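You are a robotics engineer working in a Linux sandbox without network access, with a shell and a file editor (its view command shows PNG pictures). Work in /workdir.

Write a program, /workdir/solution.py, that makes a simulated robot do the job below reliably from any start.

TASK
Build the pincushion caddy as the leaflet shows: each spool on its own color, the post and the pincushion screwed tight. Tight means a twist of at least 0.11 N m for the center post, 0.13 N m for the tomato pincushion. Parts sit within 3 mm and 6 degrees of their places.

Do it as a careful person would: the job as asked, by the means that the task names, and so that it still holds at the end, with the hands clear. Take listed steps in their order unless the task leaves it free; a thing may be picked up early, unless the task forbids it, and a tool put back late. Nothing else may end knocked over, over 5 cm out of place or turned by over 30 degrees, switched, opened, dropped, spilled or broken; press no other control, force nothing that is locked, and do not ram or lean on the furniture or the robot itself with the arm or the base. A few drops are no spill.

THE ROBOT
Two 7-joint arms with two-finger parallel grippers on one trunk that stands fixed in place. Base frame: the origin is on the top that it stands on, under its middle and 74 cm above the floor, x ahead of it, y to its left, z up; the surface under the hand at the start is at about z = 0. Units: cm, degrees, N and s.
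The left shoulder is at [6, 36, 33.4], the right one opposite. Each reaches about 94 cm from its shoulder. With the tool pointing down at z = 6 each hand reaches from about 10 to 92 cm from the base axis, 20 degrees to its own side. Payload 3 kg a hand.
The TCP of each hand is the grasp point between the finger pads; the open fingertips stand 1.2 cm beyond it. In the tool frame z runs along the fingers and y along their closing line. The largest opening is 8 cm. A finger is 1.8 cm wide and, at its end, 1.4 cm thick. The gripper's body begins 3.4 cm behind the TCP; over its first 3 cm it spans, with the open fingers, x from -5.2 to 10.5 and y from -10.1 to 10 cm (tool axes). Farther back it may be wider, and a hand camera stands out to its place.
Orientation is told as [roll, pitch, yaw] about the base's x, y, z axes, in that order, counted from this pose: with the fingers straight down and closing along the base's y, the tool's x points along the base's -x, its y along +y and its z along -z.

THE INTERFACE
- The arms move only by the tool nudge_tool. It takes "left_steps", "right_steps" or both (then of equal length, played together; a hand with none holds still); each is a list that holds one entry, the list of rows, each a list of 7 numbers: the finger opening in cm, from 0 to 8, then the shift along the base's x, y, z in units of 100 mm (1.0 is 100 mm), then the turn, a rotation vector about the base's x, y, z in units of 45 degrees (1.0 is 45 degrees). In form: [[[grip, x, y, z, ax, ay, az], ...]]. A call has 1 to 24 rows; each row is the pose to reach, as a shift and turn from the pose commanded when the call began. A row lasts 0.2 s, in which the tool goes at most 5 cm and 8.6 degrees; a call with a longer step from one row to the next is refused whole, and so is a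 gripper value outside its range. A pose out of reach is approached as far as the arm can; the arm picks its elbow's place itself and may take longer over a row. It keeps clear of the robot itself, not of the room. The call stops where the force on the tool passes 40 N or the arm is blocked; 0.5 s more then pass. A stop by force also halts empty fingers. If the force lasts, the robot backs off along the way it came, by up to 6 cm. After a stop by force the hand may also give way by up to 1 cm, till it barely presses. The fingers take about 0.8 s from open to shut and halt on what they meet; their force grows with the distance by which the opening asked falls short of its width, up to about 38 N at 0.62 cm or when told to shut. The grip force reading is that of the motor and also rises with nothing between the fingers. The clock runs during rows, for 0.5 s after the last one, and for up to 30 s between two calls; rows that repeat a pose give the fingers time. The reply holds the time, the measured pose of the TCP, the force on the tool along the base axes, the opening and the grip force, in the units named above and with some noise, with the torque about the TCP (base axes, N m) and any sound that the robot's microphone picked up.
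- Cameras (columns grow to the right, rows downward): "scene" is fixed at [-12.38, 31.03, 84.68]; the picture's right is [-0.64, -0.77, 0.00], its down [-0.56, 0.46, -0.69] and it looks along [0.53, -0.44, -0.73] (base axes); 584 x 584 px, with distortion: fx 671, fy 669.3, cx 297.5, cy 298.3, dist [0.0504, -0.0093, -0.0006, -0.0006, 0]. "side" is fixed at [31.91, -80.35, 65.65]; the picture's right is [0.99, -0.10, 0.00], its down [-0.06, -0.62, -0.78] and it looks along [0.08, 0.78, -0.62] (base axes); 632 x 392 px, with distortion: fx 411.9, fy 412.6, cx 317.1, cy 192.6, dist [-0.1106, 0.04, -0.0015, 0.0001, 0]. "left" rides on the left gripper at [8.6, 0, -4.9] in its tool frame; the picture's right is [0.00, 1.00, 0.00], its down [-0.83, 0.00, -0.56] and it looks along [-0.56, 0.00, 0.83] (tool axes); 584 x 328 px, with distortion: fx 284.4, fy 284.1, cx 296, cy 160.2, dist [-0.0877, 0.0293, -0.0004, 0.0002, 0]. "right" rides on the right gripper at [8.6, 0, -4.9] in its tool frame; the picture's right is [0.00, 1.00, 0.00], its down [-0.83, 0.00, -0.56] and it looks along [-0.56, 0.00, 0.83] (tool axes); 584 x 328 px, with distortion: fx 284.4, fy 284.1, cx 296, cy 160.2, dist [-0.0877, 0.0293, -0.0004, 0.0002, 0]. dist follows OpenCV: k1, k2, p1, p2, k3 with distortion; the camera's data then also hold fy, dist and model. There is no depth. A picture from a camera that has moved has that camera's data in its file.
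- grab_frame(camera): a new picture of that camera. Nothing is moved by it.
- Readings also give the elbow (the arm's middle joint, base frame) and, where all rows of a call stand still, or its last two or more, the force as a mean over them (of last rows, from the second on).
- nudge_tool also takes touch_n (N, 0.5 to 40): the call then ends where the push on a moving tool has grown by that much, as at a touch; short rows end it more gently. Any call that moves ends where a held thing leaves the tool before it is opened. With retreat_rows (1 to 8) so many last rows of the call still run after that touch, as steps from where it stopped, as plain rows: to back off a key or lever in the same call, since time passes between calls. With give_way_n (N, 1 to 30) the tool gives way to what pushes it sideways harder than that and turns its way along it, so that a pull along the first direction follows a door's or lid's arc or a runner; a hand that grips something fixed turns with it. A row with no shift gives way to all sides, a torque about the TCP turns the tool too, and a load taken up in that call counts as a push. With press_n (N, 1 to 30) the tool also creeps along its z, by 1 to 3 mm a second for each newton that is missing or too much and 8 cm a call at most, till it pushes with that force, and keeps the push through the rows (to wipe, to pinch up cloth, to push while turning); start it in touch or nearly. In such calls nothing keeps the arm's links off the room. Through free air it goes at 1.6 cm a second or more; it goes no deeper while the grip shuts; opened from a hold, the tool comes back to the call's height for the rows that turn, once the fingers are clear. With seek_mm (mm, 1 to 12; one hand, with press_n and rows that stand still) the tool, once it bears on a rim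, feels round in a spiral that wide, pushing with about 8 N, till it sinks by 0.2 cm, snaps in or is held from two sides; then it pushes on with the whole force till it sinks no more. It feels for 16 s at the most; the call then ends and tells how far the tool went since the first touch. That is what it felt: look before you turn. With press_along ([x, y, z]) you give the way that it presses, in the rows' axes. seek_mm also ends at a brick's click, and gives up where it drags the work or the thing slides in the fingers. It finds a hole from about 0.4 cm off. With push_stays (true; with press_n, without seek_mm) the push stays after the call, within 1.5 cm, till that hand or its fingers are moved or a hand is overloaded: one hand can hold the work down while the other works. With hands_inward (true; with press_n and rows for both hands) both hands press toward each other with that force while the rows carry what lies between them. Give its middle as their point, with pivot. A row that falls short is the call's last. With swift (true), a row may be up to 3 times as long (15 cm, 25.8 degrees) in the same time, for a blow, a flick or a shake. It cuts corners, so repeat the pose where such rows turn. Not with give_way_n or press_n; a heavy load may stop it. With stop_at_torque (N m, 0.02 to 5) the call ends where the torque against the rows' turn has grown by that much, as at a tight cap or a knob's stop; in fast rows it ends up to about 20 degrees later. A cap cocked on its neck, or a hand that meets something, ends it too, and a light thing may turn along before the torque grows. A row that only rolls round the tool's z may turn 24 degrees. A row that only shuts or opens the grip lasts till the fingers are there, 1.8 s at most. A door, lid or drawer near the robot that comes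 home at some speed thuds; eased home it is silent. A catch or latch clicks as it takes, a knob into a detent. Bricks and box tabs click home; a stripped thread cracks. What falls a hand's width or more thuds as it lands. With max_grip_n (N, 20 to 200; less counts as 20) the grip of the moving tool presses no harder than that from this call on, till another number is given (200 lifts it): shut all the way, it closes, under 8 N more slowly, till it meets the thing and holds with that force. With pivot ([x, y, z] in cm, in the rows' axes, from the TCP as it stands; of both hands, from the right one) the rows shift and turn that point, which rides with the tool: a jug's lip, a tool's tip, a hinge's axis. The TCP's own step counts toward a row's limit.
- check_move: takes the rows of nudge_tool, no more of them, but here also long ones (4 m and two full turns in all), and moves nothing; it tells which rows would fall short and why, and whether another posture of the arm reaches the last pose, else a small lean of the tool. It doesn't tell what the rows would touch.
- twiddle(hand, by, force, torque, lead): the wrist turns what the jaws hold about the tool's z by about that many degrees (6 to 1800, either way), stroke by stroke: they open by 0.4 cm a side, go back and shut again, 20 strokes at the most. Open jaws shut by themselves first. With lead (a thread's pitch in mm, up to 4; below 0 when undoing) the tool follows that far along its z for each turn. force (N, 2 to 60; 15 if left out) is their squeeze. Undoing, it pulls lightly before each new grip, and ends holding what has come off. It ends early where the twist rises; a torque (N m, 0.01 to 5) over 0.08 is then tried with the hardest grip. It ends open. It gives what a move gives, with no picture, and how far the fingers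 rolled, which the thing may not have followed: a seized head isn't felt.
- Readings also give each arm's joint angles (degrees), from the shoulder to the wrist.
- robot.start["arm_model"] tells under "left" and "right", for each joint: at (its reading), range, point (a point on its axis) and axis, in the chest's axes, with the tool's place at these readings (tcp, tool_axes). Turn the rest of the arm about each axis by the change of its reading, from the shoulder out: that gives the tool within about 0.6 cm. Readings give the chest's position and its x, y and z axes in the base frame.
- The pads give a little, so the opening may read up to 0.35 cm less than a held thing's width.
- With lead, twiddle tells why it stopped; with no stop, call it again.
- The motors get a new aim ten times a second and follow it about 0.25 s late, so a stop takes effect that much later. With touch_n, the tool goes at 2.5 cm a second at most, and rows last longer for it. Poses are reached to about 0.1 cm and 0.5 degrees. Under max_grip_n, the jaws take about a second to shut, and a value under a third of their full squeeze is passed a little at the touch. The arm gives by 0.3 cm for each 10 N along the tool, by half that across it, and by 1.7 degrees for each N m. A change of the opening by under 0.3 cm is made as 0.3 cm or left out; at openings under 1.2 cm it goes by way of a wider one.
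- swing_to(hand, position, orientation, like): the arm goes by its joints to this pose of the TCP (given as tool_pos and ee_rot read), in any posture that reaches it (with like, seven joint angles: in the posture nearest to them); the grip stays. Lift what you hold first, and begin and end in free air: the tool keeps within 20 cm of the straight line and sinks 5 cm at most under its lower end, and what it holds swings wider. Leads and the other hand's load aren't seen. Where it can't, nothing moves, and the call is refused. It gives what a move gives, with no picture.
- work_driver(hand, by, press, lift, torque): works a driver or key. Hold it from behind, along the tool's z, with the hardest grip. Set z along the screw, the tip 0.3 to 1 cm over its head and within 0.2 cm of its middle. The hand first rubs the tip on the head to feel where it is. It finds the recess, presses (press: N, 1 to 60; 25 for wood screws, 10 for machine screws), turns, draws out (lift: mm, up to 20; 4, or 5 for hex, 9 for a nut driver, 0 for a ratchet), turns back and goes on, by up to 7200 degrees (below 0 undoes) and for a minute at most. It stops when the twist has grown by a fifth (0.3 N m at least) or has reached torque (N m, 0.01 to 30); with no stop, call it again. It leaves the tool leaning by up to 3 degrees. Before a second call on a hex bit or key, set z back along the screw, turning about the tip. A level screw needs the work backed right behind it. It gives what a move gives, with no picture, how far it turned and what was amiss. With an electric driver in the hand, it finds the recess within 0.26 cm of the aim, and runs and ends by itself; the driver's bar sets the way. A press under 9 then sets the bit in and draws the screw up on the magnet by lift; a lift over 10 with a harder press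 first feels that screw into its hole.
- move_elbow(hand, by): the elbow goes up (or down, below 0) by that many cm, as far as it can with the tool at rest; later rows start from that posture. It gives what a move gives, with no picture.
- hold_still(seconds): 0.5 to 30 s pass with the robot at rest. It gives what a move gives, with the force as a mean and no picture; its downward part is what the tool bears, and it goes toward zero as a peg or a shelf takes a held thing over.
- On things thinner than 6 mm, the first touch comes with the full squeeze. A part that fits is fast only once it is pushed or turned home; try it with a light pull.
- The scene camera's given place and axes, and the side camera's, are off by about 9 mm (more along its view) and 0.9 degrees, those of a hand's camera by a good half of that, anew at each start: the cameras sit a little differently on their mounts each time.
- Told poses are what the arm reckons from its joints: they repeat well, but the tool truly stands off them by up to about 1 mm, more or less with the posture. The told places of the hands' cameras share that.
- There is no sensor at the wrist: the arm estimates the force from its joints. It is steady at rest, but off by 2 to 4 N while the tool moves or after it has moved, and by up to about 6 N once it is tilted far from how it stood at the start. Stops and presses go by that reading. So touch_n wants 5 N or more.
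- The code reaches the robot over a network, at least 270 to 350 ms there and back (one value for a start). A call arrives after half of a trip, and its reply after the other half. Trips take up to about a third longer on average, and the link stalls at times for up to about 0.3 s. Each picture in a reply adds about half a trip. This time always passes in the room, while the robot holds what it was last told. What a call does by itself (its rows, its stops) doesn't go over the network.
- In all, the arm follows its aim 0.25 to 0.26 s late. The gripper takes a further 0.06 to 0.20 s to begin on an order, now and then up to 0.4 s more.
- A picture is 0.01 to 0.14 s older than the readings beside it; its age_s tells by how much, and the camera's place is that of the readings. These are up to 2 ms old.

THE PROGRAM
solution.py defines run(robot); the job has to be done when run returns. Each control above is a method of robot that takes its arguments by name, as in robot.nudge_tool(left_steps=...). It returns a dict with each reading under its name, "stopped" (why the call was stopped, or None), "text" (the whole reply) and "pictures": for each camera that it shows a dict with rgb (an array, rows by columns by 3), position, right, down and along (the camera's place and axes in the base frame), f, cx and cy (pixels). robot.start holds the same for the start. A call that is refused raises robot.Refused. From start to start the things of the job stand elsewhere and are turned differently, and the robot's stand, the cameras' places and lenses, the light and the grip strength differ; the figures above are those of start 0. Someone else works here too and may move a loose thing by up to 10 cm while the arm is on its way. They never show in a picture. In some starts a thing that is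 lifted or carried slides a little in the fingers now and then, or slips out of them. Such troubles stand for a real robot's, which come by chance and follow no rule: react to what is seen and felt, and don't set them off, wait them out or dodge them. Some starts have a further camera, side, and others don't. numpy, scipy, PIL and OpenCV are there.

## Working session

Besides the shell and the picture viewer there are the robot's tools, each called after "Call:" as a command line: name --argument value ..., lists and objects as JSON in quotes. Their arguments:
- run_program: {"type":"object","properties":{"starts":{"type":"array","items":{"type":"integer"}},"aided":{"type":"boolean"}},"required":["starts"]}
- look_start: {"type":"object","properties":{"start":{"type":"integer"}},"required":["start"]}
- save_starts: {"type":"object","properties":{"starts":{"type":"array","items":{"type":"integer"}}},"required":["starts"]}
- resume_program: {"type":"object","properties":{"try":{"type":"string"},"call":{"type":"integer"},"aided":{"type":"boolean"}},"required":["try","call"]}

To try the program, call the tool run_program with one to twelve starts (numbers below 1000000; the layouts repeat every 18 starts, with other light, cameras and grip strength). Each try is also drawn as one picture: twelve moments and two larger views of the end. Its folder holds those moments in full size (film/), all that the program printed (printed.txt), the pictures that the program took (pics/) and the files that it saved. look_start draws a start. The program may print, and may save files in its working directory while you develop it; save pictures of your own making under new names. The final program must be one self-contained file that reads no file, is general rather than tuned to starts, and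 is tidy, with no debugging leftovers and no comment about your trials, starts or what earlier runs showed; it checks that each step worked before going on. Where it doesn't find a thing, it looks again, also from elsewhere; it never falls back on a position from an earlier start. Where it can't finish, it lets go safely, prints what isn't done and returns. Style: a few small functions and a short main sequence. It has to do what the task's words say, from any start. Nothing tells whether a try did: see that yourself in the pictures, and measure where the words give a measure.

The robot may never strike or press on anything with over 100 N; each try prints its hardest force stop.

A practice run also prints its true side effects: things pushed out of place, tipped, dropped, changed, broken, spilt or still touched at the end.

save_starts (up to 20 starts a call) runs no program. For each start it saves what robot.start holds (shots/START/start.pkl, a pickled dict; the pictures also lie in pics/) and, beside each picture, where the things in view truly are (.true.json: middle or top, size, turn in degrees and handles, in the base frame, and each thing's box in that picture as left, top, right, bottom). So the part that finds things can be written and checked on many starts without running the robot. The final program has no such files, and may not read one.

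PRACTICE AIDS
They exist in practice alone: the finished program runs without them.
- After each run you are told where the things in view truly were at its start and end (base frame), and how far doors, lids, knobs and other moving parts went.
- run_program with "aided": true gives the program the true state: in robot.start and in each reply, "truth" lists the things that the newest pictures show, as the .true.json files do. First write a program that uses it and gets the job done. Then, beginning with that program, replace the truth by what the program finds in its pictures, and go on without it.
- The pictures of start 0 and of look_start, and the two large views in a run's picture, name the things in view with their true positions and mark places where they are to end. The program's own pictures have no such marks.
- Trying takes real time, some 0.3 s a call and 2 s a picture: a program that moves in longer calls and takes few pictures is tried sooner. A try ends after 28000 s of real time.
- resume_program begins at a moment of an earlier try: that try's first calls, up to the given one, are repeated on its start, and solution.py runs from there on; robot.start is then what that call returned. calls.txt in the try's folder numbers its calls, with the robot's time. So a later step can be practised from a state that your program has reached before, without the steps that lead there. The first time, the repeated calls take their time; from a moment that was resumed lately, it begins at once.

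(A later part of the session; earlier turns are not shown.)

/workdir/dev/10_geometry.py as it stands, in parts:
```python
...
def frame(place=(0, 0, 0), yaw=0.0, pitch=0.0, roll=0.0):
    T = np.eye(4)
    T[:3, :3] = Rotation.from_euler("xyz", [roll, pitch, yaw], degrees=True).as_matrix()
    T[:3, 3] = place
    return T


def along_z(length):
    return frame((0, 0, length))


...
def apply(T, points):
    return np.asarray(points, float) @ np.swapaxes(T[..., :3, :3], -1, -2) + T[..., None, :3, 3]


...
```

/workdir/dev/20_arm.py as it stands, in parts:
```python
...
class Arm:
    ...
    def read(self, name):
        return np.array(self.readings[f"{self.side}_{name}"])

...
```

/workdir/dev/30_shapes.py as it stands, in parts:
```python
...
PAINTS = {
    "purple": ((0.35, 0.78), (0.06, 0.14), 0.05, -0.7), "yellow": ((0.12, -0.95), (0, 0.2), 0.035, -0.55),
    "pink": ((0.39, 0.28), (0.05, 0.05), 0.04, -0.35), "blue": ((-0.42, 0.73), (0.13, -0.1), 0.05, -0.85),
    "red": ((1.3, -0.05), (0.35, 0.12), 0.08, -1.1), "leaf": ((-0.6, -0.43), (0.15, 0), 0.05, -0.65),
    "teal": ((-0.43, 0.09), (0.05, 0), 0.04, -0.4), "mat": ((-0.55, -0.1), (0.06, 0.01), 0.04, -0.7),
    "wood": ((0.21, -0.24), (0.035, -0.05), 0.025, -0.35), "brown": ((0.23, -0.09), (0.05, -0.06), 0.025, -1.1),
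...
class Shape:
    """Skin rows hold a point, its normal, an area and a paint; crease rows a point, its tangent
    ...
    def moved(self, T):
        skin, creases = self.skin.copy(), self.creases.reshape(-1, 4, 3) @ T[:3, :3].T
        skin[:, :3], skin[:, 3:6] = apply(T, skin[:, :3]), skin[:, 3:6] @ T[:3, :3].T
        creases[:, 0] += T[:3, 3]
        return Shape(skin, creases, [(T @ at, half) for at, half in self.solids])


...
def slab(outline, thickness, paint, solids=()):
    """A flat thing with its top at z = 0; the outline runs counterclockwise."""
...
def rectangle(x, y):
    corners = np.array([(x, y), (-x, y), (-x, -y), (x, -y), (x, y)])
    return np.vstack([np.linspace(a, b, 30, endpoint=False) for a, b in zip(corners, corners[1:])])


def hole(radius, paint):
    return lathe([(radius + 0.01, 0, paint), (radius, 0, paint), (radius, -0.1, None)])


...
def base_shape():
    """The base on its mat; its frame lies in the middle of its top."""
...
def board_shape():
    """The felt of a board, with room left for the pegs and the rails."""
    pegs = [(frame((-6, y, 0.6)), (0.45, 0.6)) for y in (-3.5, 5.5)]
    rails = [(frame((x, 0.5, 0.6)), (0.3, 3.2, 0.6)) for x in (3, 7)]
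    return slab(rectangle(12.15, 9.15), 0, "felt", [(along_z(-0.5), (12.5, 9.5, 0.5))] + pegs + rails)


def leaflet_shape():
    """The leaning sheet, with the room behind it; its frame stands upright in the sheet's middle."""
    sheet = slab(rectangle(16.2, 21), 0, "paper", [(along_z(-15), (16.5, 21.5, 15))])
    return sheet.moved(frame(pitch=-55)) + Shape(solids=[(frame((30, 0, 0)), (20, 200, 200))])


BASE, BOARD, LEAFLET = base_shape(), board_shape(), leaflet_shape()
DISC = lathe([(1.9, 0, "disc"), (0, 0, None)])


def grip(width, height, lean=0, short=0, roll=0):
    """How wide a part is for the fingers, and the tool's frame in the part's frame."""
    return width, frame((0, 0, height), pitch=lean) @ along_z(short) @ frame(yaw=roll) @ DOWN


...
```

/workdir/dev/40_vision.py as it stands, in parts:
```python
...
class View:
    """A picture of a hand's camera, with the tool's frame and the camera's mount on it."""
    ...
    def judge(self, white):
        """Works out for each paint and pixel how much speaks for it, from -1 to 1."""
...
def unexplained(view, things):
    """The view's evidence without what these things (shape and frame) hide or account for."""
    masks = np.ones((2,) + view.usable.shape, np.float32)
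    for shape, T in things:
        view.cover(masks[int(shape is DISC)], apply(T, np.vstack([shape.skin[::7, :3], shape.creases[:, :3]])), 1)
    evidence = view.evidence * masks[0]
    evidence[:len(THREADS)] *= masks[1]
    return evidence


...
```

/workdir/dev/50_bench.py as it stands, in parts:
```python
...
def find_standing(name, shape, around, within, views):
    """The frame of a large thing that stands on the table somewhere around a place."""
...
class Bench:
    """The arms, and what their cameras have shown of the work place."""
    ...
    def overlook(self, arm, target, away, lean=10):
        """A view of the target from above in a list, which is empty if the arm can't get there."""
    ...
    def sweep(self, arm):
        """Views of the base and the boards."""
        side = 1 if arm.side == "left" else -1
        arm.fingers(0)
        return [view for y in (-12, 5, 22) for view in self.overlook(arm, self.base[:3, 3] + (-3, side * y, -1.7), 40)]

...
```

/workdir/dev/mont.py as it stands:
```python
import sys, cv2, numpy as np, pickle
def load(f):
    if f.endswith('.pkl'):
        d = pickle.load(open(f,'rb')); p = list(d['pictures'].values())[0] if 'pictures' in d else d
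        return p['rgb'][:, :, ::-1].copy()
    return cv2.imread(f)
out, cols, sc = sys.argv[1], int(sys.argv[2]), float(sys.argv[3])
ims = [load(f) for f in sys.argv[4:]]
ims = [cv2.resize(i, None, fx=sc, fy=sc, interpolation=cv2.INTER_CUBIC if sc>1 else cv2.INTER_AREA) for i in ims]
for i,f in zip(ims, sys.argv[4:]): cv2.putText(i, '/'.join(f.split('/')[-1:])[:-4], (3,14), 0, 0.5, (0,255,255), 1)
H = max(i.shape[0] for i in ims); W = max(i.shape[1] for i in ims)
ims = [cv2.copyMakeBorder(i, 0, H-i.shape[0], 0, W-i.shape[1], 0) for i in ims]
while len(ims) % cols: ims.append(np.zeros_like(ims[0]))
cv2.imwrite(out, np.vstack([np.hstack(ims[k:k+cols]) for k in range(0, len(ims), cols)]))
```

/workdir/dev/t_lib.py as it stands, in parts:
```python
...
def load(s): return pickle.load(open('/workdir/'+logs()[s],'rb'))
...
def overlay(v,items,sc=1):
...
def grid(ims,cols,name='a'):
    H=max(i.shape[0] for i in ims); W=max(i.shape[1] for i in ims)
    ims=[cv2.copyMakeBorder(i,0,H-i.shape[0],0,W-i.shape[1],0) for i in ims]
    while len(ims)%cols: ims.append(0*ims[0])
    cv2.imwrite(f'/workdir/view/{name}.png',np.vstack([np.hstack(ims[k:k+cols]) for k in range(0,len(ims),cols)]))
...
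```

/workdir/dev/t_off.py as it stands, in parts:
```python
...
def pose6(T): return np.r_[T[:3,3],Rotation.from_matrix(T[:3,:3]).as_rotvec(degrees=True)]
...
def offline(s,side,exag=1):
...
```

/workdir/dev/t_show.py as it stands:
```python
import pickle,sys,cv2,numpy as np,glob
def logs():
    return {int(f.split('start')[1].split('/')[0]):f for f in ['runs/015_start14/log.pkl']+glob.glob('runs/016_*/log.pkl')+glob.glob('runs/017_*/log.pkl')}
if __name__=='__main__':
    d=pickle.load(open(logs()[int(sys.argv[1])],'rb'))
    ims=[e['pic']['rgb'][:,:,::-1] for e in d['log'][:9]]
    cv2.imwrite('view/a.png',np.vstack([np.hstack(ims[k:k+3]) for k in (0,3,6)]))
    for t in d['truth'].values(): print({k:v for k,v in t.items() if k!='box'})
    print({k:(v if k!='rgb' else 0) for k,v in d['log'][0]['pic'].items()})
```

```bash
cd /workdir; for r in 008 009 010 011 012; do echo == $r; grep -vE "^\s+\{" runs/${r}_start8/printed.txt | cut -c1-230 | tail -32; done; grep -n twiddle dev/exp*.py
```

```text
== 008
over -60 [ 28.  -7.  22. 157.   5.  30. -15.] 0.38
hover [31.93  6.02  7.81] [  0.2   0.  -60. ] F [1.1 1.1 0. ] T [-0.07  0.05  0.1 ] w 2.09 16.4 
[ 28.2   9.1  18.4 156.2 -11.5  15.4  -2.5]
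   truth [([31.9, 6.1, 6.5], -16.0, 1), ([32.0, 6.0, 3.8], -90.0, 0)]
touch [32.05  6.04  6.76] [  0.1  -0.1 -60. ] F [0.9 1.8 0.9] T [-0.21  0.12  0.08] w 2.09 17.0 stopped in row 13 (left hand): the force on the tool changed by as much as was asked; the commanded pose now lies on the row's line, a
    TEXT left joints allow a turn about the tool's z of: [240.0, -180.0] / stopped in row 13 (left hand): the force on the tool changed by as much as was asked; the commanded pose now lies on the row's line, as far along as the to
   truth [([32.0, 6.0, 5.4], -16.0, 0), ([32.0, 6.0, 3.8], -90.0, 0)]
turn [32.02  6.04  6.72] [   0.1    0.1 -149.9] F [ 1.  -0.1  3.7] T [-0.03  0.23  0.02] w 2.09 16.0 
   truth [([32.0, 6.0, 5.4], -106.0, 0), ([32.0, 6.0, 3.8], -90.0, 0)]
   truth [([32.0, 6.0, 5.4], -106.0, 0), ([32.0, 6.0, 3.8], -90.0, 0)]
turn [32.03  6.02  6.48] [   0.     0.2 -150.1] F [1.8 1.5 7.2] T [0.03 0.23 0.1 ] w 2.09 15.9 
   truth [([32.0, 6.0, 5.4], 164.0, 0), ([32.0, 6.0, 3.8], -90.0, 0)]
   truth [([32.0, 6.0, 5.4], 164.0, 0), ([32.0, 6.0, 3.8], -90.0, 0)]
turn [32.01  6.02  6.25] [   0.1    0.  -150.3] F [-1.   1.   6.9] T [-0.02  0.02 -0.02] w 2.09 16.2 
   truth [([32.0, 6.0, 5.3], 74.0, 0), ([32.0, 6.0, 3.8], -90.0, 0)]
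   truth [([32.0, 6.0, 5.3], 74.0, 0), ([32.0, 6.0, 3.8], -90.0, 0)]
turn [32.06  6.03  6.08] [   0.3    0.  -149.8] F [3.3 0.  4.8] T [-0.02  0.19  0.04] w 2.09 16.4 
   truth [([32.0, 6.0, 5.3], -15.0, 0), ([32.0, 6.0, 3.8], -90.0, 0)]
   truth [([32.0, 6.0, 5.3], -15.0, 0), ([32.0, 6.0, 3.8], -90.0, 0)]
turn [32.02  5.99  5.88] [   0.2    0.  -150. ] F [0.  0.1 5.5] T [0.02 0.21 0.01] w 2.09 16.0 
   truth [([32.0, 6.0, 5.3], -105.0, 0), ([32.0, 6.0, 3.8], -90.0, 0)]
   truth [([32.0, 6.0, 5.3], -105.0, 0), ([32.0, 6.0, 3.8], -90.0, 0)]
turn [32.01  6.    5.71] [   0.1    0.  -150. ] F [0.3 2.  3.6] T [-0.21  0.2   0.12] w 2.09 16.2 
   truth [([32.0, 6.0, 5.2], 165.0, 0), ([32.0, 6.0, 3.8], -90.0, 0)]
   truth [([32.0, 6.0, 5.2], 165.0, 0), ([32.0, 6.0, 3.8], -90.0, 0)]
turn [32.06  6.01  5.55] [   0.1    0.1 -150. ] F [ 2.6 -0.3  2.4] T [0.12 0.08 0.07] w 2.09 15.6 
   truth [([32.0, 6.0, 5.2], 75.0, 0), ([32.0, 6.0, 3.8], -90.0, 0)]
   truth [([32.0, 6.0, 5.2], 75.0, 0), ([32.0, 6.0, 3.8], -90.0, 0)]
turn [32.02  6.02  5.34] [   0.1    0.  -149.8] F [-0.1  0.7  4.5] T [-0.01  0.21 -0.04] w 2.09 15.8 
   truth [([32.0, 6.0, 5.2], -15.0, 0), ([32.0, 6.0, 3.8], -90.0, 0)]
   truth [([32.0, 6.0, 5.2], -14.0, 0), ([32.0, 6.0, 3.8], -88.0, 0)]
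   truth [([32.0, 6.0, 5.2], -14.0, 0), ([32.0, 6.0, 3.8], -88.0, 0)]
== 009
tw [31.97  6.1   6.45] [ -0.2  -0.3 119.6] F [ 0.2 -1.1  0. ] T [ 0.17 -0.01 -0.01] w 3.27 0.0 
    TEXT fingers rolled: 720.0 / strokes: 5
   truth [([32.0, 6.0, 5.2], -16.0, 0), ([32.0, 6.0, 3.8], -90.0, 0)]
tw [31.94  6.06  6.08] [  -0.8    0.5 -176.7] F [-0.1  0.6 -0.5] T [-0.15 -0.01 -0.09] w 3.31 0.0 the twist at the wrist rose to the torque asked for
    TEXT fingers rolled: 677.0 / strokes: 6 / stopped: the twist at the wrist rose to the torque asked for
   truth [([31.9, 6.1, 4.9], -12.0, 0), ([31.9, 6.1, 3.8], -90.0, 0)]
tw [31.96  6.06  6.05] [ -0.4   0.5 179.8] F [ 1.3  0.6 -0.6] T [-0.13  0.12  0.  ] w 3.31 0.0 the twist at the wrist rose to the torque asked for
    TEXT fingers rolled: 2.0 / strokes: 2 / stopped: the twist at the wrist rose to the torque asked for
   truth [([31.9, 6.1, 4.9], -16.0, 0), ([31.9, 6.1, 3.8], -90.0, 0)]
== 010
[ -0.7  17.9  41.1 152.8 -43.2  18.5 -95.8]
grip [31.94  6.07  6.09] [  -0.8    0.5 -176.7] F [-0.1  0.6 -0.4] T [-0.13 -0.03 -0.07] w 2.05 26.8 
4 yaw -172.8 z 6.09 F [ 0.   0.  -0.1] T [ 0.    0.   -0.16] post -8.0 base -90.0 -90.0  []
4 yaw -168.8 z 6.09 F [ 0.2 -0.7  0.3] T [ 0.12 -0.01 -0.13] post -4.0 base -90.0 -90.0  []
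4 yaw -164.5 z 6.1 F [ 0.7 -0.2  0.5] T [ 0.13  0.03 -0.02] post 0.0 base -90.0 -90.0  []
4 yaw -160.8 z 6.1 F [ 0.6 -0.1 -0.1] T [0.08 0.13 0.01] post 3.0 base -90.0 -90.0  []
4 yaw -156.7 z 6.1 F [ 0.6 -0.9 -0.5] T [ 0.12  0.15 -0.02] post 8.0 base -90.0 -90.0  []
-3 yaw -159.3 z 6.1 F [ 0.7 -0.7 -0.8] T [0.11 0.12 0.05] post 5.0 base -90.0 -90.0  []
-3 yaw -162.6 z 6.1 F [-0.2 -1.6 -0.4] T [0.28 0.05 0.06] post 2.0 base -90.0 -90.0  []
-3 yaw -165.6 z 6.09 F [ 0.3 -0.7 -0.2] T [ 0.08  0.01 -0.01] post -1.0 base -90.0 -90.0  []
-3 yaw -168.3 z 6.09 F [ 0.7 -1.9 -0.6] T [ 0.23  0.09 -0.02] post -4.0 base -90.0 -90.0  []
-3 yaw -171.2 z 6.09 F [ 0.2 -1.4 -0.1] T [0.14 0.01 0.01] post -6.0 base -90.0 -90.0  []
-3 yaw -174.4 z 6.09 F [ 0.4 -1.2  0.2] T [ 0.14 -0.02  0.1 ] post -9.0 base -90.0 -90.0  []
-3 yaw -177.2 z 6.09 F [ 0.3 -0.7 -0.3] T [ 0.16 -0.03  0.12] post -12.0 base -90.0 -90.0  []
-3 yaw 179.9 z 6.09 F [ 1.1 -1.   0. ] T [0.16 0.05 0.12] post -15.0 base -90.0 -90.0  []
-3 yaw 177.1 z 6.09 F [ 1.4 -1.3 -1.2] T [0.12 0.   0.18] post -16.0 base -90.0 -90.0  []
-3 yaw 173.8 z 6.09 F [ 0.6 -1.  -0.7] T [0.05 0.02 0.25] post -16.0 base -90.0 -90.0  []
-3 yaw 171.1 z 6.09 F [ 0.9 -0.7 -0.8] T [-0.05  0.1   0.21] post -16.0 base -90.0 -90.0  []
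-3 yaw 167.7 z 6.09 F [-0.1  0.1 -0.5] T [0.   0.07 0.22] post -16.0 base -90.0 -90.0  []
-3 yaw 164.8 z 6.1 F [ 0.  -0.2 -0.7] T [-0.09  0.02  0.23] post -16.0 base -90.0 -90.0  []
-3 yaw 161.8 z 6.1 F [-0.7  0.8 -0.8] T [-0.09 -0.04  0.14] post -16.0 base -90.0 -90.0  []
== 011
over 120 [ 41.  37.  22.  96. -17.  50. -51.] 0.36
gripped [40.56 22.56  4.66] [ -0.1   0.5 120.1] F [-0.2  0.1  1.1] T [-0.16 -0.06  0.13] w 2.96 16.2 
over 45 [ 43.  13.  14. 131.  -5.  36.  16.] 0.22
hover [34.67  8.89 11.54] [ 0.   0.4 45.2] F [ 0.9 -0.8 -0.5] T [0.04 0.16 0.28] w 2.96 16.2 
   truth [([43.9, 12.9, 1.7], -179.0, 90), ([35.6, 38.0, 1.4], -173.0, 90), ([23.8, 20.6, 3.2], -64.0, 0), ([34.7, 8.9, 10.0], -152.0, 0), ([31.9, 6.1, 3.8], -90.0, 0), ([32.0, 25.5, 0.5], -90.0, 0)]
touch [34.65  8.97  5.34] [ 0.   0.4 45.3] F [-1.6 -1.3  0.8] T [ 0.04 -0.11  0.1 ] w 2.96 16.1 stopped in row 24 (right hand): the force on the tool changed by as much as was asked; the commanded pose now lies on the row's line, 
   truth [([43.9, 12.9, 1.7], -179.0, 90), ([35.6, 38.0, 1.4], -173.0, 90), ([23.8, 20.6, 3.2], -64.0, 0), ([34.7, 9.0, 3.9], -152.0, 0), ([31.9, 6.1, 3.8], -90.0, 0), ([32.0, 25.5, 0.5], -90.0, 0)]
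   truth [([43.9, 12.9, 1.7], -179.0, 90), ([35.6, 38.0, 1.4], -173.0, 90), ([23.8, 20.6, 3.2], -64.0, 0), ([34.7, 9.0, 3.8], -152.0, 0), ([31.9, 6.1, 3.8], -90.0, 0), ([32.0, 25.5, 0.5], -90.0, 0)]
over 105 [ 48.  25.  26. 118. -16.  41. -22.] 0.23
Traceback (most recent call last):
  File "solution.py", line 321, in run
    assert a.fingers(0, max_grip_n=20) > 2; say(a, 'gripped'); a.go(frame((0, 0, 14)) @ g)
           ^^^^^^^^^^^^^^^^^^^^^^^^^^^^^^^
AssertionError
== 012
   truth [([43.9, 12.9, 1.7], -179.0, 90), ([35.6, 38.0, 1.4], -173.0, 90), ([29.1, 9.0, 3.8], -32.0, 0), ([34.7, 9.0, 3.8], -152.0, 0), ([31.9, 6.1, 3.8], -90.0, 0), ([32.0, 25.5, 0.5], -90.0, 0)]
over 176 [  -2.   -6.   37.  162.    9.   24. -149.] 0.63
   truth [([37.0, -15.7, 2.5], -94.0, 0)]
   truth [([37.0, -15.7, 2.5], -94.0, 0)]
gripped [ 36.95 -15.79   2.81] [  0.2  -0.1 175.9] F [ 0.9 -0.6 -1.5] T [0.   0.01 0.12] w 6.0 18.0 
   truth [([36.9, -15.8, 2.5], -94.0, 0)]
   truth [([37.0, -15.6, 16.6], -94.0, 0)]
over 180 [  25.   13.   32.  138.  -13.   31. -112.] 0.2
hover [31.87  6.13  9.45] [ -0.4   0.3 179.9] F [-1.1 -1.5 -1.7] T [ 0.13 -0.04  0.18] w 6.0 17.6 
   truth [([31.9, 6.1, 9.1], -90.0, 1), ([31.9, 6.1, 3.8], -90.0, 0)]
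touch [31.94  6.09  6.93] [ -0.4   0.3 179.9] F [ 0.5 -1.2 -0.3] T [0.03 0.07 0.21] w 5.97 17.5 stopped in row 24 (right hand): the force on the tool changed by as much as was asked; the commanded pose now lies on the row's line, 
   truth [([31.9, 6.1, 6.6], -90.0, 1), ([31.9, 6.1, 3.8], -90.0, 0)]
   truth [([31.9, 6.1, 6.6], -90.0, 0), ([31.9, 6.1, 3.8], -90.0, 0)]
over -135 [ 40.  27.  35. 119. -24.  40. -45.] 0.47
   truth [([21.6, -20.2, 3.1], 95.0, 0)]
gripped [ 21.58 -20.23   3.31] [  -0.2   -0.1 -135. ] F [2.5 1.1 0.4] T [-0.1   0.26  0.09] w 5.32 16.3 
   truth [([21.6, -20.2, 3.1], 95.0, 0)]
   truth [([21.6, -20.1, 17.2], 95.0, 0)]
over -90 [ 25.  -6.  25. 157.   5.  28. -45.] 0.37
hover [31.92  6.08 11.04] [  0.    0.1 -90. ] F [ 2.  -0.9  1.2] T [0.08 0.28 0.14] w 5.32 16.2 
   truth [([31.9, 6.2, 10.9], 139.0, 1), ([31.9, 6.1, 3.8], -90.0, 0)]
touch [31.96  5.98  9.89] [ -0.3   0.1 -90.1] F [ 1.8 -2.9  0.9] T [-0.06  0.17  0.14] w 5.32 15.6 stopped in row 16 (left hand): the force on the tool changed by as much as was asked; the commanded pose now lies on the row's line
   truth [([31.9, 6.1, 9.7], 139.0, 0), ([31.9, 6.1, 3.8], -90.0, 0)]
tw [31.72  6.23  9.58] [ 0.  -0.2 89.1] F [ 0.5  0.3 -0.9] T [0.   0.06 0.1 ] w 6.8 0.1 
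    TEXT fingers rolled: 900.0 / strokes: 6
   truth [([31.6, 6.4, 6.6], -95.0, 0), ([31.6, 6.3, 4.9], -21.0, 0), ([31.6, 6.3, 9.4], -43.0, 0), ([31.6, 6.3, 3.8], -95.0, 0)]
tw [31.51  6.36  9.21] [-0.1 -0.2 88.2] F [ 1.   0.7 -0.5] T [-0.08  0.13  0.05] w 6.76 0.0 
    TEXT fingers rolled: 900.0 / strokes: 6
   truth [([31.5, 6.4, 6.6], -96.0, 0), ([31.5, 6.3, 4.9], -22.0, 0), ([31.5, 6.3, 9.1], 136.0, 0), ([31.5, 6.3, 3.8], -96.0, 0)]
tw [31.49  6.34  9.05] [  -0.8    0.  -116.7] F [0.6 0.3 0.3] T [-0.01  0.13  0.11] w 6.76 0.1 the twist at the wrist rose to the torque asked for
    TEXT fingers rolled: 374.0 / strokes: 5 / stopped: the twist at the wrist rose to the torque asked for
   truth [([31.4, 6.4, 6.6], -96.0, 0), ([31.4, 6.3, 4.9], -22.0, 0), ([31.4, 6.3, 8.9], 109.0, 0), ([31.4, 6.4, 3.8], -97.0, 0)]
dev/exp4.py:28:        r = a.call('twiddle', hand='left', by=900, lead=1.25, torque=0.2, force=15); say(a, 'tw', r); extra(r)
```

```bash
cd /workdir; cat > solution.py <<'EOF'
import numpy as np
np.set_printoptions(suppress=True, precision=2, linewidth=170)
def run(robot):
    S = {}
    def nudge(g, rows, **o):
        r = robot.nudge_tool(left_steps=[[[g, *np.divide(row, [10]*3+[45]*3).tolist()] for row in rows]], **o); S.update(r); return r
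    def say(tag, r):
        print(tag, 'yaw', r['left_ee_rot'][2], 'z', r['left_tool_pos'][2], 'T', r['left_ft_torque'], 'w', r['left_gripper_width'], r['left_grip_force'], (r['stopped'] or '')[:60])
    for k in range(24):
        r = nudge(0, np.zeros((2, 6)), max_grip_n=200); y0 = r['left_ee_rot'][2]
        loud = k >= 14 or k < 2
        if loud: say('shut ', r)
        turns = np.r_[np.linspace(0, 90, 16)[1:], 90, 90]
        r = nudge(0, [(0, 0, -0.125*t/360, 0, 0, -t) for t in turns], stop_at_torque=0.2)
        say('turn ', r)
        if k == 0: print(r['text'])
        if loud:
            r = robot.hold_still(seconds=0.5); say('hold ', r)
        r = nudge(3.2, np.zeros((2, 6)))
        if loud: say('open ', r)
        back = (y0 - r['left_ee_rot'][2] + 180) % 360 - 180
        r = nudge(3.2, [(0, 0, 0, 0, 0, t) for t in np.linspace(0, back, 6)[1:]])
        if loud:
            r = robot.grab_frame(camera='left')
            print('   truth', [(t['centre'], t['yaw']) for t in r['truth'] if 'post' in t['name'] or 'base' in t['name']])
EOF
```

```text
(no output)
```

Call:
resume_program --try "019_start3" --call 109 --aided true

```text
start 3: the program ran to its end; ended at 480 s after 120 calls; force stops 0; side effects: none; picture: runs/020_start3/film.png
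truly, at the start (base frame, cm): silk spool middle [34.2, 17.9, 3.2], turned 76.0 degrees; silk spool middle [16.3, 29.5, 3.2], turned -117.0 degrees; silk spool middle [33.4, 12.0, 3.2], turned 162.0 degrees; silk spool middle [21.8, 20.3, 3.2], turned 121.0 degrees; petal plate middle [27.0, -18.0, 2.5], turned -90.0 degrees; center post middle [17.7, -16.3, 4.2], turned -132.0 degrees; tomato pincushion middle [10.9, -22.5, 3.1], turned -71.0 degrees; caddy leaflet middle [51.3, 2.9, 13.3], turned -89.0 degrees; caddy spool board middle [22.0, 20.5, 0.5], turned -90.0 degrees; caddy base middle [22.0, 1.0, 3.8], turned -90.0 degrees; caddy cutting mat middle [22.0, 1.0, 0.2], turned -90.0 degrees; notebook middle [48.5, -68.0, 0.7], turned -96.0 degrees
truly, at the end (base frame, cm): silk spool middle [34.2, 17.9, 3.2], turned 76.0 degrees; silk spool middle [16.3, 29.5, 3.2], turned -117.0 degrees; silk spool middle [33.4, 12.0, 3.2], turned 162.0 degrees; silk spool middle [21.8, 20.3, 3.2], turned 121.0 degrees; petal plate middle [27.0, -18.0, 2.5], turned -90.0 degrees; center post middle [22.0, 1.0, 4.9], turned -118.0 degrees; tomato pincushion middle [10.9, -22.5, 3.1], turned -71.0 degrees; caddy base middle [22.0, 1.0, 3.8], turned -90.0 degrees; caddy cutting mat middle [22.0, 1.0, 0.2], turned -90.0 degrees; caddy spool board middle [22.0, 20.5, 0.5], turned -90.0 degrees; caddy parts board middle [22.0, -18.5, 1.1], turned -90.0 degrees; caddy leaflet middle [52.5, 1.3, 13.3], turned -92.0 degrees
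 0.0 
   truth [([22.0, 1.0, 5.0], -2.0), ([22.0, 1.0, 3.8], -90.0)]
shut  yaw -113.0 z 6.13 T [0.22, 0.17, 0.05] w 2.05 42.2 
turn  yaw 157.4 z 6.1 T [0.04, 0.15, 0.02] w 2.05 41.9 
hold  yaw 157.4 z 6.1 T [0.06, 0.17, 0.03] w 2.05 42.5 
open  yaw 157.4 z 6.1 T [0.05, 0.14, 0.04] w 3.24 0.0 
   truth [([22.0, 1.0, 4.9], -92.0), ([22.0, 1.0, 3.8], -90.0)]
shut  yaw -113.1 z 6.15 T [0.26, 0.14, 0.15] w 2.07 41.7 
turn  yaw -170.6 z 6.14 T [0.22, 0.18, 0.03] w 2.05 42.3 stopped in row 11 (left hand): the torque grew by the amount
hold  yaw -170.5 z 6.14 T [0.19, 0.2, 0.03] w 2.05 41.5 
open  yaw -170.5 z 6.14 T [0.22, 0.17, 0.07] w 3.15 0.0 
   truth [([22.0, 1.0, 4.9], -122.0), ([22.0, 1.0, 3.8], -90.0)]
shut  yaw -113.3 z 6.19 T [0.07, 0.15, 0.03] w 2.05 41.9 
turn  yaw -115.8 z 6.19 T [0.17, 0.36, -0.17] w 2.07 41.6 stopped in row 2 (left hand): the torque grew by the amount 
hold  yaw -115.8 z 6.19 T [0.18, 0.38, -0.16] w 2.07 42.1 
open  yaw -115.8 z 6.18 T [0.2, 0.39, -0.1] w 3.17 0.1 
   truth [([22.0, 1.0, 4.9], -118.0), ([22.0, 1.0, 3.8], -90.0)]
shut  yaw -113.1 z 6.17 T [0.14, 0.27, -0.02] w 2.07 42.2 
turn  yaw -116.2 z 6.17 T [0.04, 0.29, -0.02] w 2.09 42.1 stopped in row 2 (left hand): the torque grew by the amount 
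hold  yaw -116.2 z 6.17 T [0.05, 0.28, -0.02] w 2.07 42.3 
open  yaw -116.2 z 6.17 T [0.04, 0.32, 0.03] w 3.17 0.1 
   truth [([22.0, 1.0, 4.9], -118.0), ([22.0, 1.0, 3.8], -90.0)]
shut  yaw -113.0 z 6.15 T [0.03, 0.24, -0.01] w 2.07 42.4 
turn  yaw -117.5 z 6.15 T [0.13, 0.24, -0.01] w 2.09 42.0 stopped in row 3 (left hand): the torque grew by the amount 
hold  yaw -117.5 z 6.15 T [0.13, 0.25, -0.03] w 2.09 42.1 
open  yaw -117.3 z 6.15 T [0.12, 0.24, 0.04] w 3.2 0.0 
   truth [([22.0, 1.0, 4.9], -118.0), ([22.0, 1.0, 3.8], -90.0)]
shut  yaw -113.1 z 6.13 T [0.08, 0.16, 0.05] w 2.07 41.8 
turn  yaw -119.0 z 6.13 T [-0.18, 0.28, 0.01] w 2.09 41.9 stopped in row 3 (left hand): the torque grew by the amount 
hold  yaw -119.0 z 6.13 T [-0.15, 0.28, 0.02] w 2.09 41.8 
open  yaw -119.0 z 6.13 T [-0.17, 0.29, 0.04] w 3.2 0.1 
   truth [([22.0, 1.0, 4.9], -119.0), ([22.0, 1.0, 3.8], -90.0)]
shut  yaw -113.1 z 6.11 T [0.02, 0.21, 0.05] w 2.07 41.7 
turn  yaw -118.4 z 6.11 T [0.11, 0.21, 0.07] w 2.09 42.0 stopped in row 3 (left hand): the torque grew by the amount 
hold  yaw -118.4 z 6.11 T [0.13, 0.21, 0.07] w 2.09 41.7 
open  yaw -118.4 z 6.11 T [0.16, 0.19, 0.06] w 3.2 0.2 
   truth [([22.0, 1.0, 4.9], -118.0), ([22.0, 1.0, 3.8], -90.0)]
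```

```bash
cd /workdir; grep turn runs/020*/printed.txt | head -18 | cut -c1-120; ls runs/019*/pics | head -40; python3 dev/mont.py view/a.png 3 0.8 $(ls runs/019*/pics/*.png | grep -E "left|right" | sed -n '3,7p;12,16p')
```

```text
turn  yaw 158.6 z 6.67 T [0.08, 0.15, -0.02] w 2.05 42.1 
left joints allow a turn about the tool's z of: [120.0, -300.0]
turn  yaw 158.4 z 6.65 T [0.13, 0.14, -0.06] w 2.05 41.7 
turn  yaw 158.0 z 6.57 T [0.19, 0.2, -0.09] w 2.05 42.3 
turn  yaw -128.3 z 6.61 T [0.21, 0.09, 0.06] w 2.05 41.3 stopped in row 4 (left hand): the torque grew by the amount 
turn  yaw -170.8 z 6.58 T [0.24, 0.2, 0.21] w 2.07 42.1 stopped in row 11 (left hand): the torque grew by the amount
turn  yaw 157.9 z 6.52 T [0.24, 0.16, -0.13] w 2.07 42.2 
turn  yaw 158.0 z 6.54 T [0.09, 0.33, -0.09] w 2.07 41.9 
turn  yaw 157.5 z 6.52 T [0.07, 0.22, 0.1] w 2.07 41.7 
turn  yaw -157.8 z 6.48 T [0.22, 0.26, 0.14] w 2.07 42.5 stopped in row 8 (left hand): the torque grew by the amount 
turn  yaw 157.7 z 6.41 T [0.36, 0.2, 0.04] w 2.05 42.0 
turn  yaw 157.8 z 6.4 T [0.15, 0.26, 0.12] w 2.05 42.4 
turn  yaw 157.5 z 6.43 T [0.19, 0.59, 0.03] w 2.05 41.9 
turn  yaw 157.4 z 6.36 T [0.06, 0.37, -0.1] w 2.05 42.1 
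turn  yaw 177.3 z 6.27 T [0.29, 0.15, 0.14] w 2.05 42.2 stopped in row 13 (left hand): the torque grew by the amount
turn  yaw 158.0 z 6.25 T [0.22, 0.1, 0.03] w 2.07 42.1 
turn  yaw 157.3 z 6.23 T [0.19, 0.07, 0.0] w 2.07 41.7 
turn  yaw -159.0 z 6.18 T [0.17, 0.31, 0.17] w 2.07 41.8 stopped in row 9 (left hand): the torque grew by the amount 
000_left.json
000_left.png
000_right.json
000_right.png
000_scene.json
000_scene.png
000_side.json
000_side.png
011_left.json
011_left.png
015_left.json
015_left.png
020_left.json
020_left.png
024_left.json
024_left.png
027_left.json
027_left.png
035_left.json
035_left.png
039_left.json
039_left.png
043_left.json
043_left.png
047_left.json
047_left.png
056_right.json
056_right.png
060_right.json
060_right.png
065_right.json
065_right.png
069_right.json
069_right.png
072_right.json
072_right.png
078_right.json
078_right.png
082_right.json
082_right.png
```

View /workdir/view/a.png

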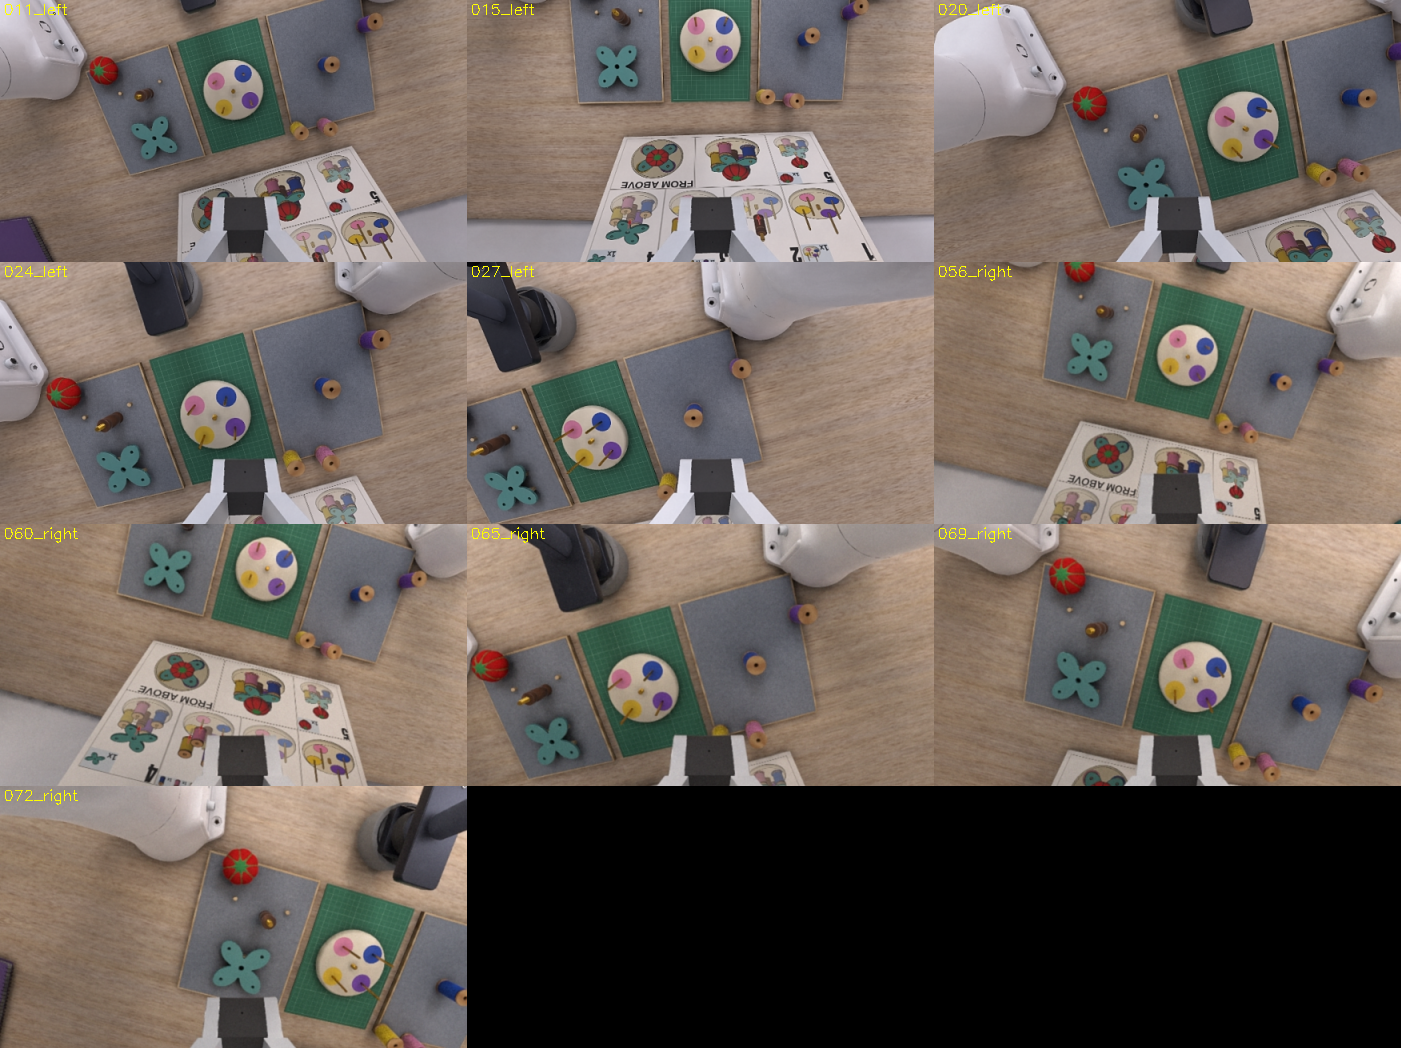

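```bash
cd /workdir; cat dev/t_off.py dev/t_lib.py; cat runs/019*/pics/056_right.json | head -c 900
```

```text
# offline: the calibration and mapping on the dataset
import sys,pickle,time
sys.path.insert(0,'/workdir/dev')
from t_show import logs
for f in ('10_geometry','20_arm','30_shapes','40_vision','50_bench','60_work'): exec(open(f'/workdir/dev/{f}.py').read())
np.set_printoptions(suppress=True,precision=2,linewidth=190)
def pose6(T): return np.r_[T[:3,3],Rotation.from_matrix(T[:3,:3]).as_rotvec(degrees=True)]
cal=pickle.load(open('/workdir/dev/cal.pkl','rb'))
class Rb: start=pickle.load(open('/workdir/shots/13/start.pkl','rb'))
def offline(s,side,exag=1):
    d=pickle.load(open('/workdir/'+logs()[s],'rb')); b=Bench(Rb); arm=b.arms[side=='right']; b.arm=arm
    B,m=cal[s,side]; e=inv(m)@d['cam'][side]; arm.mount=m@screw_step(exag*np.r_[e[:3,3],Rotation.from_matrix(e[:3,:3]).as_rotvec()])
    def vs(tag):
        out=[View(e['pic'],e['tool'],arm.mount,e['width']) for e in d['log'] if e['side']==side and e['tag']==tag]
        for v in out: v.judge(np.median(v.colours,(0,1))-(*PAINTS['table'][0],-0.2))
        return out
    firsts=[vs('first'),[]]
    b.overlook=lambda *a: firsts.pop(0); b.sweep=lambda a: vs('survey'); b.circle=lambda a: vs('cal')[1:]
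    return d,b,arm,B,m
if __name__=='__main__':
  for s in sorted(logs())[int(sys.argv[1])::2]:
    for side in ('left','right'):
        t0=time.time(); d,b,arm,B,m=offline(s,side,float(sys.argv[2])); seen={}
        for e in d['log']:
            for t in e['truth']: seen[(t['name'],tuple(t['centre']))]=t
        try: far=b.calibrate(arm); b.map_out(far)
        except Setback as e: print(s,side,'SETBACK',e); continue
        t=d['truth']['caddy leaflet']
        out=f"{s} {side[0]} {np.abs(pose6(inv(m)@arm.mount)).max():.2f} leaf {pose6(inv(frame(t['centre'],t['yaw']+90))@b.leaflet)[[0,1,5]].round(1)} boards "
        for T in b.boards: out+=f"{min(np.abs(pose6(inv(frame(c,t['yaw']+90))@T)[[0,1,5]]).max() for (n,c),t in seen.items() if 'board' in n):.1f} "
        out+=''.join(str(int(np.degrees(np.arctan2(*(b.base@p.seat-b.base)[1::-1,3]))//90%4)) for p in b.parts[1:5])+' '
        for p in b.parts:
            if p.T is None: out+=f'{p.name} NONE '; continue
            tn=p.name.split()[-1]; (n,c),t=min(((k,t) for k,t in seen.items() if tn in k[0]),key=lambda kt:norm(kt[0][1]-p.T[:3,3]))
            out+=f"| {p.name[:3]} {norm(c-p.T[:3,3]):.1f}/{min(abs(tilt_of(p.T)-t['tilt']),abs(180-tilt_of(p.T)-t['tilt'])):.0f}"
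        print(out,round(time.time()-t0),flush=True)
import sys,pickle,time,glob
sys.path.insert(0,'/workdir/dev')
from t_show import logs
for f in ('10_geometry','30_shapes','40_vision'): exec(open(f'/workdir/dev/{f}.py').read())
np.set_printoptions(suppress=True,precision=2,linewidth=190)
def load(s): return pickle.load(open('/workdir/'+logs()[s],'rb'))
def mk(d,side,tags,mount=None):
    return [View(e['pic'],e['tool'],d['cam'][side] if mount is None else mount,e['width']) for e in d['log'] if e['side']==side and e['tag'] in tags]
def overlay(v,items,sc=1):
    im=v.rgb[:,:,::-1].copy(); im[v.usable<0.5]//=2
    im=cv2.resize(im,None,fx=sc,fy=sc,interpolation=cv2.INTER_CUBIC)
    for shape,T in items:
        pts,px,n,w=v.edges(shape,T,2); 
        if not len(pts): continue
        p0=v.project(apply(T,pts))
        for a,b,ww in zip(p0,px,w):
            cv2.circle(im,tuple(np.round(((a+0.5)*sc-0.5)*16).astype(int).tolist()),8,(0,255,0) if norm(a-b)<0.8 and ww>0.2 else (0,0,255),-1,cv2.LINE_AA,4)
    return im
def grid(ims,cols,name='a'):
    H=max(i.shape[0] for i in ims); W=max(i.shape[1] for i in ims)
    ims=[cv2.copyMakeBorder(i,0,H-i.shape[0],0,W-i.shape[1],0) for i in ims]
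    while len(ims)%cols: ims.append(0*ims[0])
    cv2.imwrite(f'/workdir/view/{name}.png',np.vstack([np.hstack(ims[k:k+cols]) for k in range(0,len(ims),cols)]))
def pose6(T): return np.r_[T[:3,3],Rotation.from_matrix(T[:3,:3]).as_rotvec(degrees=True)]
{"position": [17.47, -3.3, 48.27], "right": [-0.2555, 0.9668, -0.0015], "down": [0.9332, 0.247, 0.261], "along": [0.2527, 0.0653, -0.9653], "f": 284.4, "cx": 296.0, "cy": 160.2, "fy": 284.1, "dist": [-0.0877, 0.0293, -0.0004, 0.0002, 0], "model": "radial", "age_s": 0.036}
```

```bash
cd /workdir; python3 - <<'EOF'
import re
p='dev/30_shapes.py'; s=open(p).read()
old=s[s.index('def leaflet_shape'):s.index('def grip(')]
new='''def leaflet_shape():
    """The leaning sheet, known by its lower half and the table before it, with the room behind it."""
    sheet = slab(rectangle(16.2, 21), 0, "paper", [(along_z(-15), (16.5, 21.5, 15))]).moved(frame(pitch=-55))
    sheet.skin = sheet.skin[sheet.skin[:, 2] < 0]
    table = slab(rectangle(2, 21), 0, "table").moved(frame((-11.5, 0, -13.3)))
    return sheet + Shape(table.skin, solids=[(frame((30, 0, 0)), (20, 200, 200))])


BASE, BOARD, LEAFLET, DISC = base_shape(), board_shape(), leaflet_shape(), hole(1.9, "disc")


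'''
s=s.replace(old,new); open(p,'w').write(s)
p='dev/40_vision.py'; s=open(p).read()
s=s.replace("apply(T, np.vstack([shape.skin[::7, :3], shape.creases[:, :3]])), 1)","apply(T, shape.creases[:, :3]), 1)")
open(p,'w').write(s)
EOF
cat > dev/t_leaf.py <<'EOF'
import sys,json,glob
sys.argv=sys.argv[:1]
exec(open('/workdir/dev/t_off.py').read().split("if __name__")[0])
def run_views(run,side,mount):
    out=[]
    for f in sorted(glob.glob(f'/workdir/runs/{run}/pics/*_{side}.png'))[1:]:
        p=json.load(open(f[:-3]+'json')); p['rgb']=cv2.imread(f)[:,:,::-1].copy()
        C=frame(p['position']); C[:3,:3]=np.transpose([p['right'],p['down'],p['along']])
        out.append(View(p,C@inv(mount),mount,0))
    return out
if __name__=='__main__':
    b=Bench(Rb)
    for side in ('left','right'):
        vs=run_views('019_start3',side,b.arms[0].mount)[:5]
        for v in vs: v.judge(np.median(v.colours,(0,1))-(*PAINTS['table'][0],-0.2))
        for k in range(3):
            for views in (vs[:2],vs):
                print(side,pose6(find_standing('l',LEAFLET,(52,1,13.3),14,views))[[0,1,5]],end=' ')
            print()
    for s in sorted(logs()):
        for side in ('left','right'):
            d,b,arm,B,m=offline(s,side,1); t=d['truth']['caddy leaflet']; first=b.overlook()
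            print(s,side[0],[pose6(inv(frame(t['centre'],t['yaw']+90))@find_standing('l',LEAFLET,B[:3,3]+(30,0,11.6),14,v))[[0,1,5]].round(1).tolist() for v in (first,first+b.sweep(0))],end=' ')
        print()
EOF
python3 dev/t_leaf.py
```

```text
left [50.48  6.61  1.65] left [50.49  6.65  1.55] 
left [50.48  6.61  1.65] left [50.5   6.52  1.52] 
left [50.48  6.6   1.65] left [50.49  6.65  1.56] 
right [51.09 -0.09  1.32] right [51.23 -0.06  1.85] 
right [51.09 -0.09  1.31] right [51.24  0.13  1.86] 
right [51.08 -0.09  1.31] right [51.25  0.39  1.79] 
0 l [[0.5, 3.3, -0.5], [0.6, 1.0, -0.3]] 0 r [[-2.2, -0.1, -4.9], [-0.2, -4.2, 0.3]] 
1 l [[-0.7, 0.5, 0.1], [-0.6, 2.2, -0.2]] 1 r [[-1.1, -0.0, -0.5], [-1.1, -0.8, -0.5]] 
2 l [[-0.2, 1.5, -3.5], [-0.3, 0.7, -0.4]] 2 r [[-0.1, -2.4, 0.1], [-0.1, -3.5, 0.1]] 
3 l [[-0.7, 0.2, 0.7], [-0.7, 1.1, 0.4]] 3 r [[0.1, -3.0, 0.2], [0.1, -3.1, 0.5]] 
5 l [[0.3, 3.5, -0.1], [0.5, 0.9, 0.0]] 5 r [[0.3, 1.5, 0.2], [0.4, -2.2, 3.3]] 
6 l [[-0.6, 2.3, 0.5], [-0.5, 2.3, 0.2]] 6 r [[-0.1, 2.5, 0.3], [-0.1, 2.9, 0.4]] 
14 l [[0.1, 2.1, 0.2], [0.2, 0.6, 0.5]] 14 r [[-0.6, 0.0, -1.5], [-0.5, -0.0, -0.9]] 
22 l [[-1.0, -2.3, 0.5], [-1.0, 1.5, 0.9]] 22 r [[0.4, -3.6, -0.1], [0.6, -3.4, -0.3]] 
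25 l [[-0.8, -2.2, 0.6], [-0.8, -2.2, 0.8]] 25 r [[-0.3, -3.1, -0.6], [-0.2, -3.1, -0.5]] 
26 l [[-2.9, 2.7, -9.6], [-1.2, 0.7, -4.2]] 26 r [[0.4, 2.5, -0.0], [0.4, -4.0, 0.1]] 
27 l [[-2.0, -1.3, 7.8], [-0.6, -2.3, 1.1]] 27 r [[-1.6, 0.5, -0.3], [-1.6, 0.1, -0.3]] 
28 l [[-0.4, -1.9, -0.2], [-0.3, -3.4, -0.4]] 28 r [[-0.7, -3.2, -0.8], [-0.7, -3.4, -0.9]] 
29 l [[-0.6, 0.3, -0.4], [-0.7, 0.3, -0.2]] 29 r [[0.2, -3.7, -0.7], [0.2, -3.6, -0.7]] 
30 l [[0.9, -1.2, 0.1], [-0.6, -3.0, -0.1]] 30 r [[-0.9, -2.1, 3.3], [0.9, -3.6, -0.1]] 
31 l [[0.6, -4.0, -0.4], [0.3, -4.3, 2.4]] 31 r [[0.1, -4.3, 0.2], [0.3, -3.5, 0.1]] 
33 l [[0.7, -2.7, -0.3], [0.8, -3.7, -0.5]] 33 r [[-3.1, -2.9, 6.0], [-1.7, -2.3, -0.1]] 
34 l [[0.6, -1.4, -0.3], [0.6, -0.5, -0.1]] 34 r [[-0.3, 0.1, -0.3], [-0.4, -2.8, -0.7]] 
35 l [[-0.2, -4.1, 1.7], [0.2, -2.3, 0.2]] 35 r [[-0.8, -3.2, 4.8], [0.5, -3.7, 1.4]] 
37 l [[0.3, -2.1, -0.2], [0.4, 0.5, -0.3]] 37 r [[0.2, -1.1, 0.2], [0.2, -4.3, 0.5]] 
```

```bash
cd /workdir; python3 - <<'EOF'
import json,glob
for s in (0,3,13):
    for t in json.load(open(f'shots/{s}/pics/000_scene.true.json')) if glob.glob(f'shots/{s}/pics/000_scene.true.json') else []:
        if isinstance(t,dict) and 'leaflet' in t['name']: print(t)
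print(glob.glob('shots/3/pics/*'))
EOF
cat > dev/t_x.py <<'EOF'
exec(open('/workdir/dev/t_leaf.py').read().split("if __name__")[0])
from t_lib import overlay, grid
ims=[]
for s in (0,31,26):
    d,b,arm,B,m=offline(s,'left',0); t=d['truth']['caddy leaflet']; first=b.overlook(); print(t)
    for v in first[:2]: ims.append(overlay(v,[(LEAFLET,frame(t['centre'],t['yaw']+90))]))
grid(ims,2)
EOF
python3 dev/t_x.py
```

```text
['shots/3/pics/000_scene.png', 'shots/3/pics/000_left.json', 'shots/3/pics/000_left.png', 'shots/3/pics/000_side.true.json', 'shots/3/pics/000_scene.json', 'shots/3/pics/000_scene.true.json', 'shots/3/pics/000_right.true.json', 'shots/3/pics/000_right.png', 'shots/3/pics/000_left.true.json', 'shots/3/pics/000_side.json', 'shots/3/pics/000_right.json', 'shots/3/pics/000_side.png']Traceback (most recent call last):
  File "/workdir/dev/t_x.py", line 1, in <module>
    exec(open('/workdir/dev/t_leaf.py').read().split("if __name__")[0])
    ~~~~^^^^^^^^^^^^^^^^^^^^^^^^^^^^^^^^^^^^^^^^^^^^^^^^^^^^^^^^^^^^^^^
  File "<string>", line 3
    exec(open('/workdir/dev/t_off.py').read().split("
                                                    ^
SyntaxError: unterminated string literal (detected at line 3)
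```

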